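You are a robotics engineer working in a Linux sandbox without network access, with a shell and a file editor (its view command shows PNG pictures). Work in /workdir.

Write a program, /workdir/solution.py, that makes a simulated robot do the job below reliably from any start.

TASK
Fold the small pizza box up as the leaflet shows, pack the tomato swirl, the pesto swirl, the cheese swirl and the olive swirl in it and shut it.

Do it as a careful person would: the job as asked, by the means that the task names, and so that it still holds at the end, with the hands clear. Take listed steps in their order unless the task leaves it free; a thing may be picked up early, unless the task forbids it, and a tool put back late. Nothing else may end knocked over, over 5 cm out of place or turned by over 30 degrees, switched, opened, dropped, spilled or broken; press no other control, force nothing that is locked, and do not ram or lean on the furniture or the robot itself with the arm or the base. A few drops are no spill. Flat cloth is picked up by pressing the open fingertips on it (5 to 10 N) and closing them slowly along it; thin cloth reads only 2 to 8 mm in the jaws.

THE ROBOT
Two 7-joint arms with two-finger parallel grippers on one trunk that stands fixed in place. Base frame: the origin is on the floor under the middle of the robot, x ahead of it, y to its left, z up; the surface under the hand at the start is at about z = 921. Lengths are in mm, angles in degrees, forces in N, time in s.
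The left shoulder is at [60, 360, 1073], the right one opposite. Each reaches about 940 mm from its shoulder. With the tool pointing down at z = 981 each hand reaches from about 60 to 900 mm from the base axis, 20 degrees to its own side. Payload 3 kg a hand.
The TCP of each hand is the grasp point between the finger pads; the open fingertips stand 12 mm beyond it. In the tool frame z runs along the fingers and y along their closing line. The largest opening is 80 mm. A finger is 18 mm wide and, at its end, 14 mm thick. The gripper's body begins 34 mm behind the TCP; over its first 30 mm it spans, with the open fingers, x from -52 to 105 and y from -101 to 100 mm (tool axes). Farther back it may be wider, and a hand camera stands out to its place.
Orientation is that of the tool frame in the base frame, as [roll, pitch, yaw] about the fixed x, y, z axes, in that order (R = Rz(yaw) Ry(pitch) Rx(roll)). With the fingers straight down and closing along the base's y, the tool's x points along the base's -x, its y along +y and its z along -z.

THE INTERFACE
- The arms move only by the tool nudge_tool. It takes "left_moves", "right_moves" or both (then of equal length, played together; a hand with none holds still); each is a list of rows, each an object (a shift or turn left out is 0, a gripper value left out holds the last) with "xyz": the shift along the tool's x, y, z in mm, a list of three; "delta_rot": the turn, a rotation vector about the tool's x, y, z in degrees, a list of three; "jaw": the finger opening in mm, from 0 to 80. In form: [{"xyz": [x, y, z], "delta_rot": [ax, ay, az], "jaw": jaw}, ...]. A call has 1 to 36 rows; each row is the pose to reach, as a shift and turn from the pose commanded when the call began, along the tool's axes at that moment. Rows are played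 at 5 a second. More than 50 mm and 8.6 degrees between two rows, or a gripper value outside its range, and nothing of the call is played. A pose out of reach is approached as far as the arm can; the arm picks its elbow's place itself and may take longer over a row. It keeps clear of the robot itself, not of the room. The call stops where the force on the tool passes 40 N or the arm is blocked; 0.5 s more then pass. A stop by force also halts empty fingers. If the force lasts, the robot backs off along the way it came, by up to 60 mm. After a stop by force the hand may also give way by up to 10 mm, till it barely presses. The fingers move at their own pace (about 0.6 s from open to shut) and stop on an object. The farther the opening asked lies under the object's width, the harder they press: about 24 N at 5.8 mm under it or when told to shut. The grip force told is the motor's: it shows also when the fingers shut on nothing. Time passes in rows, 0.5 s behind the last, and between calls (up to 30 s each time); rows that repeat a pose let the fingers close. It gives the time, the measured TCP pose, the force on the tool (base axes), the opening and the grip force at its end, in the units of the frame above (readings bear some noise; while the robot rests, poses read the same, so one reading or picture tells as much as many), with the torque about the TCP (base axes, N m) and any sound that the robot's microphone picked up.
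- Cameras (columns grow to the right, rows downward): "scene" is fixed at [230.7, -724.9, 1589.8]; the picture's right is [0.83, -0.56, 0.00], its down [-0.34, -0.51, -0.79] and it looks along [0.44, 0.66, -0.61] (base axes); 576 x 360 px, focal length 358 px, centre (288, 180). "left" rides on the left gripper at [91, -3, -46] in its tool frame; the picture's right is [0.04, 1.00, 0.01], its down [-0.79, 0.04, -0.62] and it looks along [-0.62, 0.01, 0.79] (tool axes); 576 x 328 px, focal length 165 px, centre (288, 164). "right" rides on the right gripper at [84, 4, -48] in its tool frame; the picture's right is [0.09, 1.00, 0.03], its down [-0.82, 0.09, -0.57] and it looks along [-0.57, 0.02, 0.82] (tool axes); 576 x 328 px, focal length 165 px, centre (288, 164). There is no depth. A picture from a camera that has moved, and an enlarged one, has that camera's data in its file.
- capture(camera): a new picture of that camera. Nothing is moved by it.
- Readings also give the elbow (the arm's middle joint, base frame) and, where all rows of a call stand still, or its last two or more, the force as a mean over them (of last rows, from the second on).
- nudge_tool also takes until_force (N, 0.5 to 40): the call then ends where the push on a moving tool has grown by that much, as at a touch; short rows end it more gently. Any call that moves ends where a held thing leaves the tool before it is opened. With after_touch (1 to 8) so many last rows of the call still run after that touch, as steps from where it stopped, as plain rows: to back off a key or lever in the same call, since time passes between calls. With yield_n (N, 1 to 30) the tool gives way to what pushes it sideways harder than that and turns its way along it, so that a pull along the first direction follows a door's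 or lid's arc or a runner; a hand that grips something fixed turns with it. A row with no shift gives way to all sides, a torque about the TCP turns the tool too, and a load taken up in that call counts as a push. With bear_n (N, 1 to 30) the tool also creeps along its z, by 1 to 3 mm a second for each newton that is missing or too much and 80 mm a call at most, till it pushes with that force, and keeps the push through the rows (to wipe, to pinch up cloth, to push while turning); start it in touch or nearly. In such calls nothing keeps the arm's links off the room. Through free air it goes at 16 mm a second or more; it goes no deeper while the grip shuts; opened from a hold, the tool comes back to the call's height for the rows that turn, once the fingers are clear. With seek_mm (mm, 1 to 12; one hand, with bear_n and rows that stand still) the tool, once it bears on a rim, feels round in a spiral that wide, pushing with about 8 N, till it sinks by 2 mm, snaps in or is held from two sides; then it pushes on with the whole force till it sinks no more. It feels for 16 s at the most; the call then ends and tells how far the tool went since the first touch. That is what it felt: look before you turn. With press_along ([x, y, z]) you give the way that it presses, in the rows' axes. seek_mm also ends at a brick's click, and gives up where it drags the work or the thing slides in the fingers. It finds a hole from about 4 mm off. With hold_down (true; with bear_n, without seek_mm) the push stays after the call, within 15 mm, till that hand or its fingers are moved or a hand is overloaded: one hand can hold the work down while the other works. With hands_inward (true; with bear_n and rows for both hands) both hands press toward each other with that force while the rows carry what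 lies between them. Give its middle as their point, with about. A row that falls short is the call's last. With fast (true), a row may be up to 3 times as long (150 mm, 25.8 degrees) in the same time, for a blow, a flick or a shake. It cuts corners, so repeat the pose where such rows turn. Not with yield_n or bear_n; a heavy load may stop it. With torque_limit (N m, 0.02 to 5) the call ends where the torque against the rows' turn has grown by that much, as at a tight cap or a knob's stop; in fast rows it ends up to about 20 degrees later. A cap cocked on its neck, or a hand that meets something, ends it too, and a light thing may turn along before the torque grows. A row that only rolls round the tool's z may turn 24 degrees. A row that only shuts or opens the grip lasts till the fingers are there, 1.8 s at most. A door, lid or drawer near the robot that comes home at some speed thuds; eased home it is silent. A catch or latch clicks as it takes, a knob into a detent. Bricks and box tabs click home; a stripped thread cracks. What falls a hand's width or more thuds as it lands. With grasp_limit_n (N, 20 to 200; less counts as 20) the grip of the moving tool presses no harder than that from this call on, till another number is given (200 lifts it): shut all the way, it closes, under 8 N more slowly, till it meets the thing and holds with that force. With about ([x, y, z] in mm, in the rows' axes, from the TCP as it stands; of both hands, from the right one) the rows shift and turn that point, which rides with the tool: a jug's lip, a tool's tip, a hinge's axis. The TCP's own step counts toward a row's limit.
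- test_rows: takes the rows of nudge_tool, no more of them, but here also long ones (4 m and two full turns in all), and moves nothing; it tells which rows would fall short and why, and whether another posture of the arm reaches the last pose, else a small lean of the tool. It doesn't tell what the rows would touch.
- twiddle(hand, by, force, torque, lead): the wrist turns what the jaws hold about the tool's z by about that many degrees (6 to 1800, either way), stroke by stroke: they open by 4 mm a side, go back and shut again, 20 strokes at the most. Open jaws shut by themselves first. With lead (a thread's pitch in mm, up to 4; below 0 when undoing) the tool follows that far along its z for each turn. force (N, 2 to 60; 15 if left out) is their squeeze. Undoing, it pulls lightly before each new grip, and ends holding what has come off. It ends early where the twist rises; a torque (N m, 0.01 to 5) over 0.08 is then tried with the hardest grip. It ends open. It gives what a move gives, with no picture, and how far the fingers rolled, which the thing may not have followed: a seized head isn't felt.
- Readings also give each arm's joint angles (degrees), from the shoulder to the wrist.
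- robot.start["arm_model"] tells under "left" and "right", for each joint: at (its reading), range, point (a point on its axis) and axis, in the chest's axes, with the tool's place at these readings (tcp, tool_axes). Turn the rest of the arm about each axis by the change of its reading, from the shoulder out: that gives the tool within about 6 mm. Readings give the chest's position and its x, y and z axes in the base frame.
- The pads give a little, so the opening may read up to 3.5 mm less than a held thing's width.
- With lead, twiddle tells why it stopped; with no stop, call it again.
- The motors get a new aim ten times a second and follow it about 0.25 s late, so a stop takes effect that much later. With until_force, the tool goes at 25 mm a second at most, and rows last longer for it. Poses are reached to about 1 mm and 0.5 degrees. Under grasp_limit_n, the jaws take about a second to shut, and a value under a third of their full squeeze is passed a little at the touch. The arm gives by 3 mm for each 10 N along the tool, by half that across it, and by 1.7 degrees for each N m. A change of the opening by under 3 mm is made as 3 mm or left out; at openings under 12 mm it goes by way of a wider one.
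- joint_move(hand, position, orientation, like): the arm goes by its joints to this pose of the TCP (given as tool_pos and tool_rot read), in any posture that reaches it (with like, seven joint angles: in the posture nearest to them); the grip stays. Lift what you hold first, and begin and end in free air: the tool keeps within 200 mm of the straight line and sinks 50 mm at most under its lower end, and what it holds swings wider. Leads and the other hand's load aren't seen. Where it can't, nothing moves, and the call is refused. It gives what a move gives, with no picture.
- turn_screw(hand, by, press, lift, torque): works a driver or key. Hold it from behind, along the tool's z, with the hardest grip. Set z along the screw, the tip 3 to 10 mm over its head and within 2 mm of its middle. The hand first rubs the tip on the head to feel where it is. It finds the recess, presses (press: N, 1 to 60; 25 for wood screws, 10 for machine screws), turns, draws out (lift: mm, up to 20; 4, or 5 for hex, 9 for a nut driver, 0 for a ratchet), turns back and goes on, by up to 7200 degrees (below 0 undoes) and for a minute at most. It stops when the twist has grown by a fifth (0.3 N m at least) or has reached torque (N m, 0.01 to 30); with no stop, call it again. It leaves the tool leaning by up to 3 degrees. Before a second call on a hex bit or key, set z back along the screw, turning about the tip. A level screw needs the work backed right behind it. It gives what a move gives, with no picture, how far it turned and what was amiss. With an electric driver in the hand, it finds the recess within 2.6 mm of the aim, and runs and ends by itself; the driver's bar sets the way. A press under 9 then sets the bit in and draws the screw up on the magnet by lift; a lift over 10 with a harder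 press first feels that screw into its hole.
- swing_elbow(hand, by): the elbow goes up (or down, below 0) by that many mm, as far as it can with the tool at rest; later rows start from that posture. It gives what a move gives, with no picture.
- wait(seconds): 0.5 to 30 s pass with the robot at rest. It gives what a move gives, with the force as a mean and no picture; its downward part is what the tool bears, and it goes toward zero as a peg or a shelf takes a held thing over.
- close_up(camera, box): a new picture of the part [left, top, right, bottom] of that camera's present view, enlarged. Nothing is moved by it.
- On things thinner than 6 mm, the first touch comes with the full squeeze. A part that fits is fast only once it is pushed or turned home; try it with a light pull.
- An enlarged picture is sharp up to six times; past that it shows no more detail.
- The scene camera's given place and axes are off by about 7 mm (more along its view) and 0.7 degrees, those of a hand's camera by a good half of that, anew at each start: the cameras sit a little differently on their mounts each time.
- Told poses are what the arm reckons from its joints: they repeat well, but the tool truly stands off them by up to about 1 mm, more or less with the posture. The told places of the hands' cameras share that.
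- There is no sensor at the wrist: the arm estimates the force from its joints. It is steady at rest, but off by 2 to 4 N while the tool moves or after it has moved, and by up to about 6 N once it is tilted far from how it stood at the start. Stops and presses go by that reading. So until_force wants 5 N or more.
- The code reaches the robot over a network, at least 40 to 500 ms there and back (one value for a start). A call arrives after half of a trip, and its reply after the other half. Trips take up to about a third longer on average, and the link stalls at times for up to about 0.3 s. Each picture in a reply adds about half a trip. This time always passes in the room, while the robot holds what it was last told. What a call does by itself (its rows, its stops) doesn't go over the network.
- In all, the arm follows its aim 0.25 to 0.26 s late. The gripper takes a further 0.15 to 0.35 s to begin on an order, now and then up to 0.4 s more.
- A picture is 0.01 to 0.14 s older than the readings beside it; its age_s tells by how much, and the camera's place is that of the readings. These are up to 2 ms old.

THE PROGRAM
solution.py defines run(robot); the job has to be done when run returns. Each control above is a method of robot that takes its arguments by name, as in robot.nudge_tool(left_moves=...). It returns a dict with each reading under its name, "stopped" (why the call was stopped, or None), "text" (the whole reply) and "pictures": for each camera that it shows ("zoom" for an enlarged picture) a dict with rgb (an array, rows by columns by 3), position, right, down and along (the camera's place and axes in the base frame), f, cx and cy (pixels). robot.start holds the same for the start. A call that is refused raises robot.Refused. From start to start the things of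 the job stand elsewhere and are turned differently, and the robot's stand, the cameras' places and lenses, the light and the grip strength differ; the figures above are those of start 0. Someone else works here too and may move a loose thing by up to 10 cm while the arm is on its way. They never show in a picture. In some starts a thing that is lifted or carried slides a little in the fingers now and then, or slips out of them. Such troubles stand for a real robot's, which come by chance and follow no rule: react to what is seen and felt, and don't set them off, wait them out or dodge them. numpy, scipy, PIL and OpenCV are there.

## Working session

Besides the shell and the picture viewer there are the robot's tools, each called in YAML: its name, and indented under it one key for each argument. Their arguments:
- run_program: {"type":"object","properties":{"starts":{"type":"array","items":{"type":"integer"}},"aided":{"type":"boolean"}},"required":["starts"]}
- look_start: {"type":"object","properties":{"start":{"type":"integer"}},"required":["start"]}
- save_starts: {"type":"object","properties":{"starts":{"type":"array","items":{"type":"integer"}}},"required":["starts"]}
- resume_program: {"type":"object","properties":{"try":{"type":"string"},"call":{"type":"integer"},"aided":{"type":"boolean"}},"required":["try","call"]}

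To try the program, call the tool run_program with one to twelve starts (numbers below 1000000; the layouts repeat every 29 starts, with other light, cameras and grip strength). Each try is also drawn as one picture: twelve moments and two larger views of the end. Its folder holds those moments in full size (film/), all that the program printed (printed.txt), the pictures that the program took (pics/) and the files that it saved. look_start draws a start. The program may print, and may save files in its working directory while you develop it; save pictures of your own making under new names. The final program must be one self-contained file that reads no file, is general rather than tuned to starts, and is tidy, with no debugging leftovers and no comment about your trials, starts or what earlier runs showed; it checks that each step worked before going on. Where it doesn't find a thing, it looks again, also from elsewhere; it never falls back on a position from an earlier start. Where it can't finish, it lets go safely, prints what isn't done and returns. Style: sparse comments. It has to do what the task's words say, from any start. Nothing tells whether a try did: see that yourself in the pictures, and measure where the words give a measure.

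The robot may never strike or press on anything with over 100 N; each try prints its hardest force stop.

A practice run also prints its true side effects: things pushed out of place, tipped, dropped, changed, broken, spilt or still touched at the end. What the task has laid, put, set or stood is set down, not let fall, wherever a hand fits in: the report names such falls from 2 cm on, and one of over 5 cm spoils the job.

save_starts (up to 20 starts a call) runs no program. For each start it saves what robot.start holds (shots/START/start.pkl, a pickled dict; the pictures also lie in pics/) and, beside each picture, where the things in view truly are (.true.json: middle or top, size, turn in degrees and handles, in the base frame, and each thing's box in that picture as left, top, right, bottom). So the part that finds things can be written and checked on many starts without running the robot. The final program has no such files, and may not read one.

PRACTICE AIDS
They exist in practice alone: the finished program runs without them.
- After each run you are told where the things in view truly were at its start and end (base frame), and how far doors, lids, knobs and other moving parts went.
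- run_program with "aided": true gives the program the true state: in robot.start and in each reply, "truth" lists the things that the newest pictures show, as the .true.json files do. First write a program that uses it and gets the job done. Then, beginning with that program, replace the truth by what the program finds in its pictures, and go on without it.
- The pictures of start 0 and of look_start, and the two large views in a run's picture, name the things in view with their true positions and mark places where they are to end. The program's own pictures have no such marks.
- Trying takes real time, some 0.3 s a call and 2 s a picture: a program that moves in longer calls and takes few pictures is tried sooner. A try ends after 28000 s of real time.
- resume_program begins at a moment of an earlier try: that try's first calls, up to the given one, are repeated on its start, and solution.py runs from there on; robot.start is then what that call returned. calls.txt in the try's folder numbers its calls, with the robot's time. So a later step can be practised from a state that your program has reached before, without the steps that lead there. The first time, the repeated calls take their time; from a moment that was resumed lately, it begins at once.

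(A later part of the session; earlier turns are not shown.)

```bash
cd /workdir && cat src/core.py && cat src/fold.py
```

```text
import numpy as np
import cv2
from scipy.spatial.transform import Rotation as Rot

SIDES = ('left', 'right')
SIGN = {'left': 1, 'right': -1}
OTHER = {'left': 'right', 'right': 'left'}
X, Y, Z = np.eye(3)


class Failed(Exception):
    pass


def vec(*a):
    return np.array(a, float)


def unit(v):
    return np.asarray(v, float) / np.linalg.norm(v)


def norm(v):
    return float(np.linalg.norm(v))


def wrap(deg):
    return (deg + 180) % 360 - 180


def cos(deg):
    return np.cos(np.radians(deg))


def sin(deg):
    return np.sin(np.radians(deg))


def heading(v):
    return float(np.degrees(np.arctan2(v[1], v[0])))


def turn(axis, deg):
    return Rot.from_rotvec(unit(axis) * np.radians(deg)).as_matrix()


def rotvec(R):
    return np.degrees(Rot.from_matrix(R).as_rotvec())


def down(yaw, toward=X, lean=0):
    """Fingers down, the camera toward the robot at yaw 0; the wrist leans toward a direction."""
    return turn(np.cross(Z, toward), lean) @ turn(Z, yaw) @ np.diag([-1., 1., -1.])


class Frame:
    """A place on the table. The box's frame has x toward its front wall."""

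    def __init__(self, origin, yaw):
        self.o, self.yaw, self.R = np.array(origin, float), float(yaw), turn(Z, yaw)

    def world(self, p):
        return self.o + np.asarray(p, float) @ self.R.T

    def local(self, p):
        return (np.asarray(p, float) - self.o) @ self.R

    def pose(self, p, R, jaw=None, spot=(0, 0, 12)):
        """The tool pose that puts a spot of the hand at p."""
        Q = self.R @ R
        return self.world(p) - Q @ vec(*spot), Q, jaw


class Rig:
    def __init__(self, robot):
        self.robot = robot
        self.last = robot.start
        self.cmd = {s: self.pose(s) for s in SIDES}
        self.shoulder = {s: vec(*robot.start['chest position']) + robot.start['arm_model'][s]['point'][0]
                         for s in SIDES} if 'arm_model' in robot.start else {s: vec(60, 360 * SIGN[s], 1073) for s in SIDES}

    def pose(self, s):
        return (vec(*self.last[s + '_tool_pos']),
                Rot.from_euler('xyz', self.last[s + '_tool_rot'], degrees=True).as_matrix())

    def spot(self, s, spot=(0, 0, 12)):
        p, R = self.pose(s)
        return p + R @ vec(*spot)

    def force(self, s):
        return vec(*self.last[s + '_force'])

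    def dense(self, s, way, mm, deg):
        p, R = self.cmd[s]
        out = []
        for q, Q, *jaw in way:
            rv = rotvec(R.T @ Q)
            n = int(np.ceil(max(1, norm(q - p) / mm - 1e-6, norm(rv) / deg - 1e-6)))
            for i in range(1, n + 1):
                out.append((p + (q - p) * i / n, R @ Rot.from_rotvec(rv * i / n, degrees=True).as_matrix(),
                            jaw[0] if jaw else None))
            p, R = q, Q
        return out

    def go(self, ways, mm=45, deg=8, **options):
        """Plays waypoints (position, rotation, jaw) for one or both hands. False if a force ended it."""
        ways = {s: self.dense(s, w, mm, deg) for s, w in ways.items()}
        n = max(len(w) for w in ways.values())
        for w in ways.values():
            w += [w[-1]] * (n - len(w))
        i = 0
        while i < n:
            m = min(36, n - i)
            for s, w in ways.items():
                m = next((k for k in range(m) if norm(rotvec(self.cmd[s][1].T @ w[i + k][1])) > 160), m)
            moves = {}
            for s, w in ways.items():
                p, R = self.cmd[s]
                moves[s + '_moves'] = [
                    dict(xyz=(R.T @ (q - p)).tolist(), delta_rot=rotvec(R.T @ Q).tolist(),
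                         **({} if jaw is None else {'jaw': float(jaw)})) for q, Q, jaw in w[i:i + m]]
            self.last = self.robot.nudge_tool(**moves, **options)
            i += m
            if self.last['stopped']:
                self.cmd = {s: self.pose(s) for s in SIDES}
                return False
            for s, w in ways.items():
                self.cmd[s] = w[i - 1][:2]
                if 'bear_n' in options:
                    self.cmd[s] = self.pose(s)
                elif norm(self.pose(s)[0] - self.cmd[s][0]) > 16:
                    self.cmd[s] = self.pose(s)
                    raise Failed('the %s hand fell short of its pose' % s + self.last['text'])
        return True

    def settle(self, *sides):
        """In free air the commanded pose is the measured one."""
        for s in sides:
            p, R = self.pose(s)
            if norm(p - self.cmd[s][0]) > 1.6:
                self.cmd[s] = (p, R)

    def wound(self, s, p, R):
        """Yaw (in the wrist's range) and lean of a pose."""
        axis = np.cross(Z, -R[:, 2])
        lean = np.zeros(3) if norm(axis) < 1e-9 else unit(axis) * np.degrees(np.arccos(np.clip(-R[2, 2], -1, 1)))
        yaw = heading((Rot.from_rotvec(-lean, degrees=True).as_matrix() @ R)[:, 1]) - 90
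        middle = heading(p - self.shoulder[s]) - 45 * SIGN[s]
        return middle + wrap(yaw - middle), lean

    def sweep(self, s, a, b, n):
        (ya, la), (yb, lb) = self.wound(s, *a[:2]), self.wound(s, *b[:2])
        return [(a[0] + (b[0] - a[0]) * t,
                 Rot.from_rotvec(la + (lb - la) * t, degrees=True).as_matrix() @ down(ya + (yb - ya) * t),
                 b[2] if len(b) > 2 else None) for t in np.arange(1, n + 1) / n]

    def steps(self, s, a, b):
        (ya, la), (yb, lb) = self.wound(s, *a[:2]), self.wound(s, *b[:2])
        return int(np.ceil(max(1, norm(b[0] - a[0]) / 45, np.hypot(yb - ya, norm(lb - la)) / 7.5)))

    def fly(self, *legs):
        """Free-air legs, each {side: pose}; the hands keep in step."""
        sides = [s for s in SIDES if any(s in leg for leg in legs)]
        at = {s: self.cmd[s] for s in sides}
        ways = {s: [] for s in sides}
        for leg in legs:
            to = {s: leg.get(s, at[s]) for s in sides}
            n = max(self.steps(s, at[s], to[s]) for s in sides)
            for s in sides:
                ways[s] += self.sweep(s, at[s], to[s], n)
            at = to
        if not self.go(ways, mm=50, deg=8.5):
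            raise Failed('a hand met something on its way' + self.last['text'])
        self.settle(*sides)


CARD = 3.2
HIGH = 110


class Folder:
    def __init__(self, robot):
        self.robot = robot
        self.rig = Rig(robot)

    def lifted(self, s, z=HIGH):
        p, R = self.rig.cmd[s]
        return p + Z * max(0, self.box.o[2] + z + 12 - p[2]), R

    def travel(self, goals, height=HIGH):
        """Up, apart if the hands are near each other, over and down."""
        g = self.rig
        up = {s: self.lifted(s, height) for s in goals}
        over = {s: (vec(p[0], p[1], max(p[2], self.box.o[2] + height + 12)), R, jaw) for s, (p, R, jaw) in goals.items()}
        legs = [up]
        if len(goals) == 2:
            mid = {s: g.sweep(s, up[s], over[s], 2)[0] for s in SIDES}
            gap = mid['left'][0] - mid['right'][0]
            if norm(gap[:2]) < 300:
                spread = (np.sqrt(300 ** 2 - gap[0] ** 2) - gap[1]) / 2
                legs.append({s: (mid[s][0] + Y * SIGN[s] * spread, *mid[s][1:]) for s in SIDES})
        g.fly(*legs, over, goals)

    def hold(self, s, force=25):
        g = self.rig
        p, R = g.cmd[s]
        g.go({s: [(p, R)] * 6}, bear_n=force, hold_down=True, press_along=(R.T @ -Z).tolist())

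    def touch(self, s, depth):
        g = self.rig
        p, R = g.cmd[s]
        return not g.go({s: [(p - Z * depth, R)]}, mm=2, until_force=6)

    def let_go(self, *sides, z=HIGH):
        g = self.rig
        for s in sides:
            g.cmd[s] = g.pose(s)
        g.fly({s: self.lifted(s, z) for s in sides})

    def shift(self, goal):
        g, b = self.rig, self.box
        R = down(-b.yaw + 60, turn(Z, -b.yaw) @ -Y, 20)
        at = vec(-70, 0, 8)
        self.travel({'right': b.pose(at + 8 * Z, R, 0)})
        self.touch('right', 18)
        p, Q = g.cmd['right']
        g.go({'right': [(p - 4 * Z, Q), (p - 4 * Z + np.append(goal[:2] - b.world(at)[:2], 0), Q)]}, mm=20)
        self.let_go('right')

    def swing(self, goal):
        g, b = self.rig, self.box
        angle = wrap(goal.yaw - b.yaw)
        lid = 'left' if angle > 0 else 'right'
        at = {lid: vec(-205, 0, 8), OTHER[lid]: vec(55, 0, 8)}
        R = {s: down(-90 * SIGN[s] - 45 * SIGN[s] * 0, Y * SIGN[s], 0) for s in SIDES}
        R = {s: down(0, Y * SIGN[s], 15) for s in SIDES}
        self.travel({s: (b.world(at[s] + 4 * Z) - 12 * R[s][:, 2], R[s], 0) for s in SIDES})
        g.go({s: [g.cmd[s]] * 6 for s in SIDES}, bear_n=8)
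        z = {s: g.spot(s)[2] - 4 for s in SIDES}
        self.note('pressed')
        mid = vec(-75, 0, 0)
        n = int(max(abs(angle) / 6, norm(goal.world(mid) - b.world(mid)) / 15)) + 1
        ways = {s: [] for s in SIDES}
        for t in np.arange(1, n + 1) / n:
            f = Frame(b.world(mid) * (1 - t) + goal.world(mid) * t, b.yaw + angle * t)
            for s in SIDES:
                p = f.world(at[s] - mid)
                ways[s].append((vec(p[0], p[1], g.spot(s)[2]) - 12 * R[s][:, 2], R[s]))
        g.go(ways)
        self.note('swung')
        self.let_go(*SIDES)

    def crease(self, s, hinge, out, length, yaw, angle, holder):
        """Lifts a flat flap by its edge and folds it over to an angle."""
        g, b = self.rig, self.box
        wide, lean = 60, 3.5
        side = np.sign(down(yaw)[:, 1] @ out)

        def corner(r, z, lean=lean, jaw=wide):
            return b.pose(hinge + out * r + Z * z, down(yaw, out, lean), jaw, (0, side * jaw / 2, 12))

        def where(jaw=wide):
            p = b.local(g.spot(s, (0, side * jaw / 2, 12))) - hinge
            return p @ out, p[2]

        self.travel({s: corner(length + 10, 10), OTHER[s]: holder})
        self.hold(OTHER[s])
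        self.touch(s, 16)
        z0 = where()[1]

        def arc(a, r, lean=lean, jaw=wide):
            return corner(r * cos(a), z0 + r * sin(a), lean, jaw)

        g.go({s: [arc(0, length - 8)] * 2}, mm=5)
        self.note('push', where())
        g.go({s: [arc(a, length - 8) for a in range(5, 41, 5)] + [arc(40, length + 8), corner(length + 10, 12), corner(length + 8, z0 + .5)]}, mm=12)
        self.note('first', look=True)
        g.go({s: [arc(0, length - 6)] + [arc(a, length - 6) for a in range(5, 51, 5)]}, mm=5)
        self.note('second', where())
        r = length - 8
        way = [arc(a, r, np.interp(a, [50, 130], [lean, 26]), np.interp(a, [55, 90], [wide, 24])) for a in np.linspace(55, angle, 12)]
        g.go({s: way + way[-1:] * 2})
        self.note('over', where(24), look=True)
        g.go({s: way[::-2][:5] + [corner(25, length + 15, 10, 24)]})
        self.note('released', look=True)
```

```bash
cd /workdir && cat src/dev.py src/aid.py src/e5.py && ls runs && cat runs/014_start26/printed.txt | head -120
```

```text
np.set_printoptions(precision=1, suppress=True, linewidth=200)
PIV = {'back wall': (0, 91.6), 'front wall': (0, -91.6), 'inner wall': (0, -149.6), 'left back ear': (-112.7, 88.3), 'right back ear': (112.7, 88.3),
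       'left front ear': (-112.7, -88.3), 'right front ear': (112.7, -88.3), 'left lid wing': (-82.8, 229.3), 'right lid wing': (81.6, 229.3),
       'left side': (-86.5, 0), 'right side': (86.5, 0), 'lid': (0, 142.7), 'lid flap': (0, 315.8), 'wall top': (0, -142.5)}
def things(r):
    t = r.get('truth') or []
    if isinstance(t, dict): t = t.get('things', t)
    return {x['name'].replace('small pizza box ', ''): x for x in t}
def true_frame(r, flat=True):
    T = things(r); b = T['small pizza box']
    A = [(0, 0)]; B = [b['centre'][:2]]
    for n, p in PIV.items():
        if n in T and (flat or n in ('back wall', 'front wall', 'left side', 'right side')): A.append(p); B.append(T[n]['pivot'][:2])
    A = np.array(A, float); B = np.array(B, float)
    a = A - A.mean(0); c = B - B.mean(0)
    yaw = np.degrees(np.arctan2((a[:, 0] * c[:, 1] - a[:, 1] * c[:, 0]).sum(), (a * c).sum())) if len(A) > 2 else b['yaw']
    R = turn(Z, yaw)
    return np.append(B.mean(0) - R[:2, :2] @ A.mean(0), b['foot_top_z'][0]), R
def show(g, tag='', cam='scene', box=None):
    r = g.robot.close_up(camera=cam, box=box) if box else g.robot.capture(camera=cam)
    T = things(r); b = T.get('small pizza box', {})
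    print('##', tag, 't', r.get('time_s'), b.get('centre'), b.get('yaw'), b.get('tilt'), {''.join(w[0] for w in n.split()) + n[-1]: t['now'] for n, t in T.items() if 'now' in t and n in PIV})
    return r
def pix(c, P):
    q = P - c['position']; z = q @ c['along']
    return np.array([c['cx'] + c['f'] * (q @ c['right']) / z, c['cy'] + c['f'] * (q @ c['down']) / z])
def zoom(g, P, tag='', w=200):
    c = g.scene; u = pix(c, P); h = w * 0.625
    u = np.clip(u, [w / 2, h / 2], [576 - w / 2, 360 - h / 2])
    return show(g, tag, 'scene', [int(u[0] - w / 2), int(u[1] - h / 2), int(u[0] + w / 2), int(u[1] + h / 2)])


def _locate(self, tag=''):
    r = show(self.rig, tag)
    o, B = true_frame(r, self.flat)
    self.box = Frame(o, wrap(rotvec(B)[2] - 90))
    self.box.o[2] += 0.4
    print('   box', self.box.o, round(self.box.yaw, 1))
def _note(self, tag, *a, look=False):
    g = self.rig
    print(' ', tag, (g.last['stopped'] or '')[:40], *[np.array(x) for x in a], *[f"| {s[0]} {self.box.local(g.spot(s))} F {g.force(s) @ self.box.R}" for s in SIDES])
    if look: show(g, tag)
Folder.locate = _locate; Folder.note = _note; Folder.flat = True

def run(robot):
    f=Folder(robot); g=f.rig; g.scene=robot.start['pictures']['scene']
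    f.locate()
    f.shift(vec(450,-100,0)); f.locate('shifted')
    f.swing(Frame((500,-100,f.box.o[2]),0)); f.locate('swung')
    f.flat=False
    for s in SIDES:
        k=SIGN[s]
        f.crease(s,vec(45,86.5*k,0),Y*k,51,0,138,f.box.pose((-40,-45*k,8),down(90*k,-Y*k,8),0))
        f.let_go(*SIDES); f.locate('side')
003_start7
004_start6
005_start7
006_start7
007_start7
008_start7
009_start7
010_start7
011_start7
012_start26
013_start26
014_start26
##  t None [706.0, -223.0, 919.0] 60.0 0 {'llwg': 0.0, 'lber': 0.0, 'ld': 0.0, 'bwl': -0.0, 'lfp': 0.0, 'rlwg': 0.0, 'lse': 0.0, 'rber': 0.0, 'rse': 0.0}
   box [ 705.8 -223.4  917.4] -29.7
## shifted t None [520.0, -142.0, 919.0] 58.0 0 {'bwl': -0.0, 'lber': 0.1, 'rber': 0.0, 'lse': 0.0, 'rse': 0.1, 'ld': -0.0, 'llwg': 0.0, 'rlwg': 0.0, 'fwl': 0.0, 'lfer': 0.1}
   box [ 520.1 -142.4  917.4] -32.1
  pressed  | l [-203.9   -1.7    5.9] F [-2.4  3.8  7.3] | r [54.3  1.8  5.9] F [-0.9 -2.5  7.6]
  swung  | l [-213.6  -83.1    6.3] F [-1.4  4.3  4.4] | r [ 8.3 54.6  6.5] F [ 4.8 -2.7  6.5]
## swung t None [504.0, -115.0, 919.0] 81.0 0 {'ld': -2.0, 'fwl': 0.0, 'bwl': 0.9, 'llwg': 0.0, 'wtp': -0.0, 'rse': 0.1, 'rfer': 0.1, 'rlwg': 0.1, 'iwl': 0.0, 'lfp': 0.0}
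   box [ 503.8 -115.1  917.4] -8.6
  push  [48.   1.8] | l [ 46.6 104.6   3.4] F [ 2.1 11.4  1.9] | r [-39.6 -44.1   4.1] F [-5.6 -4.3 24.6]
  first  | l [ 45.2 115.7   4. ] F [1.  1.2 0.8] | r [-39.4 -44.5   4.3] F [-4.8 -4.3 24.6]
## first t None [505.0, -116.0, 919.0] 81.0 0 {'rse': 0.0, 'rfer': 0.1, 'lse': 0.2, 'bwl': 0.6, 'lber': 0.1, 'fwl': 0.0, 'wtp': -0.0, 'rber': 0.0, 'lfer': 0.1, 'iwl': 0.0}
  second  [29. 36.] | l [45.4 85.5 37.8] F [ 1.2  2.3 -0.2] | r [-39.2 -44.3   4.3] F [-4.  -4.  24.1]
  over  [-32.3  30.5] | l [45.2 43.4 35.7] F [2.4 1.  0.1] | r [-39.1 -44.2   4.3] F [-3.6 -3.8 23.9]
## over t None [506.0, -116.0, 919.0] 81.0 0 {'lse': 0.2, 'rse': 0.3, 'bwl': 0.6, 'fwl': 0.0, 'lber': 0.1, 'rfer': 0.1, 'wtp': -0.0, 'iwl': 0.0, 'lfer': 0.1, 'rber': 0.0}
  released  | l [ 45.2 100.   67.7] F [2.  1.  0.8] | r [-39.1 -44.1   4.3] F [-4.8 -2.8 26.5]
## released t None [506.0, -116.0, 919.0] 81.0 0 {'lse': 0.2, 'rse': 0.3, 'bwl': 0.6, 'lber': 0.1, 'rfer': 0.1, 'fwl': 0.0, 'wtp': -0.0, 'lfer': 0.1, 'rber': 0.0, 'iwl': 0.0}
## side t None [505.0, -116.0, 919.0] 81.0 0 {'rse': 0.3, 'lse': 0.2, 'rfer': 0.1, 'bwl': 0.6, 'lber': 0.1, 'fwl': 0.0, 'wtp': -0.0, 'rber': 0.0, 'lfer': 0.1, 'iwl': 0.0}
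   box [ 505.2 -116.4  917.4] -9.2
  push  [47.4  1.9] | l [-38.5  45.6   4.6] F [-4.3  6.7 25.7] | r [  47.4 -103.9    3.5] F [  1.5 -12.9   0.7]
  first  | l [-38.3  45.6   4.7] F [-3.   5.9 25.1] | r [  45.3 -115.5    3.2] F [-1.  -0.6  0.3]
## first t None [507.0, -115.0, 919.0] 82.0 0 {'lse': 0.1, 'lfer': 0.1, 'rse': 0.3, 'bwl': 0.4, 'rber': 0.0, 'fwl': 0.0, 'wtp': -0.0, 'lber': 0.1, 'rfer': 0.1, 'iwl': -0.0}
  second  [29.3 35.7] | l [-38.1  45.6   4.7] F [-2.7  5.5 25.3] | r [ 45.2 -85.9  37.5] F [ 1.  -1.3 -1.3]
  over  [-31.8  30. ] | l [-38.   45.4   4.7] F [-2.3  4.9 25.3] | r [ 46.  -43.9  35.2] F [ 0.2 -0.2  1. ]
## over t None [508.0, -115.0, 919.0] 82.0 0 {'rse': 0.3, 'lse': 0.1, 'bwl': 0.4, 'fwl': 0.0, 'rber': 0.0, 'lfer': 0.1, 'wtp': -0.0, 'iwl': -0.0, 'rfer': 0.1, 'lber': 0.1}
  released  | l [-37.9  45.1   4.6] F [-2.1  4.3 25. ] | r [ 45.6 -99.7  67.8] F [ 0.   1.8 -0.3]
## released t None [508.0, -115.0, 919.0] 82.0 0 {'rse': 0.3, 'lse': 0.1, 'bwl': 0.4, 'rber': 0.0, 'lfer': 0.1, 'fwl': 0.0, 'wtp': -0.0, 'rfer': 0.1, 'lber': 0.1, 'iwl': -0.0}
## side t None [507.0, -115.0, 919.0] 82.0 0 {'lse': 0.1, 'rse': 0.3, 'bwl': 0.4, 'lfer': 0.1, 'rber': 0.0, 'fwl': 0.0, 'wtp': -0.0, 'lber': 0.1, 'rfer': 0.1, 'iwl': -0.0}
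   box [ 507.  -115.2  917.4] -8.1
```

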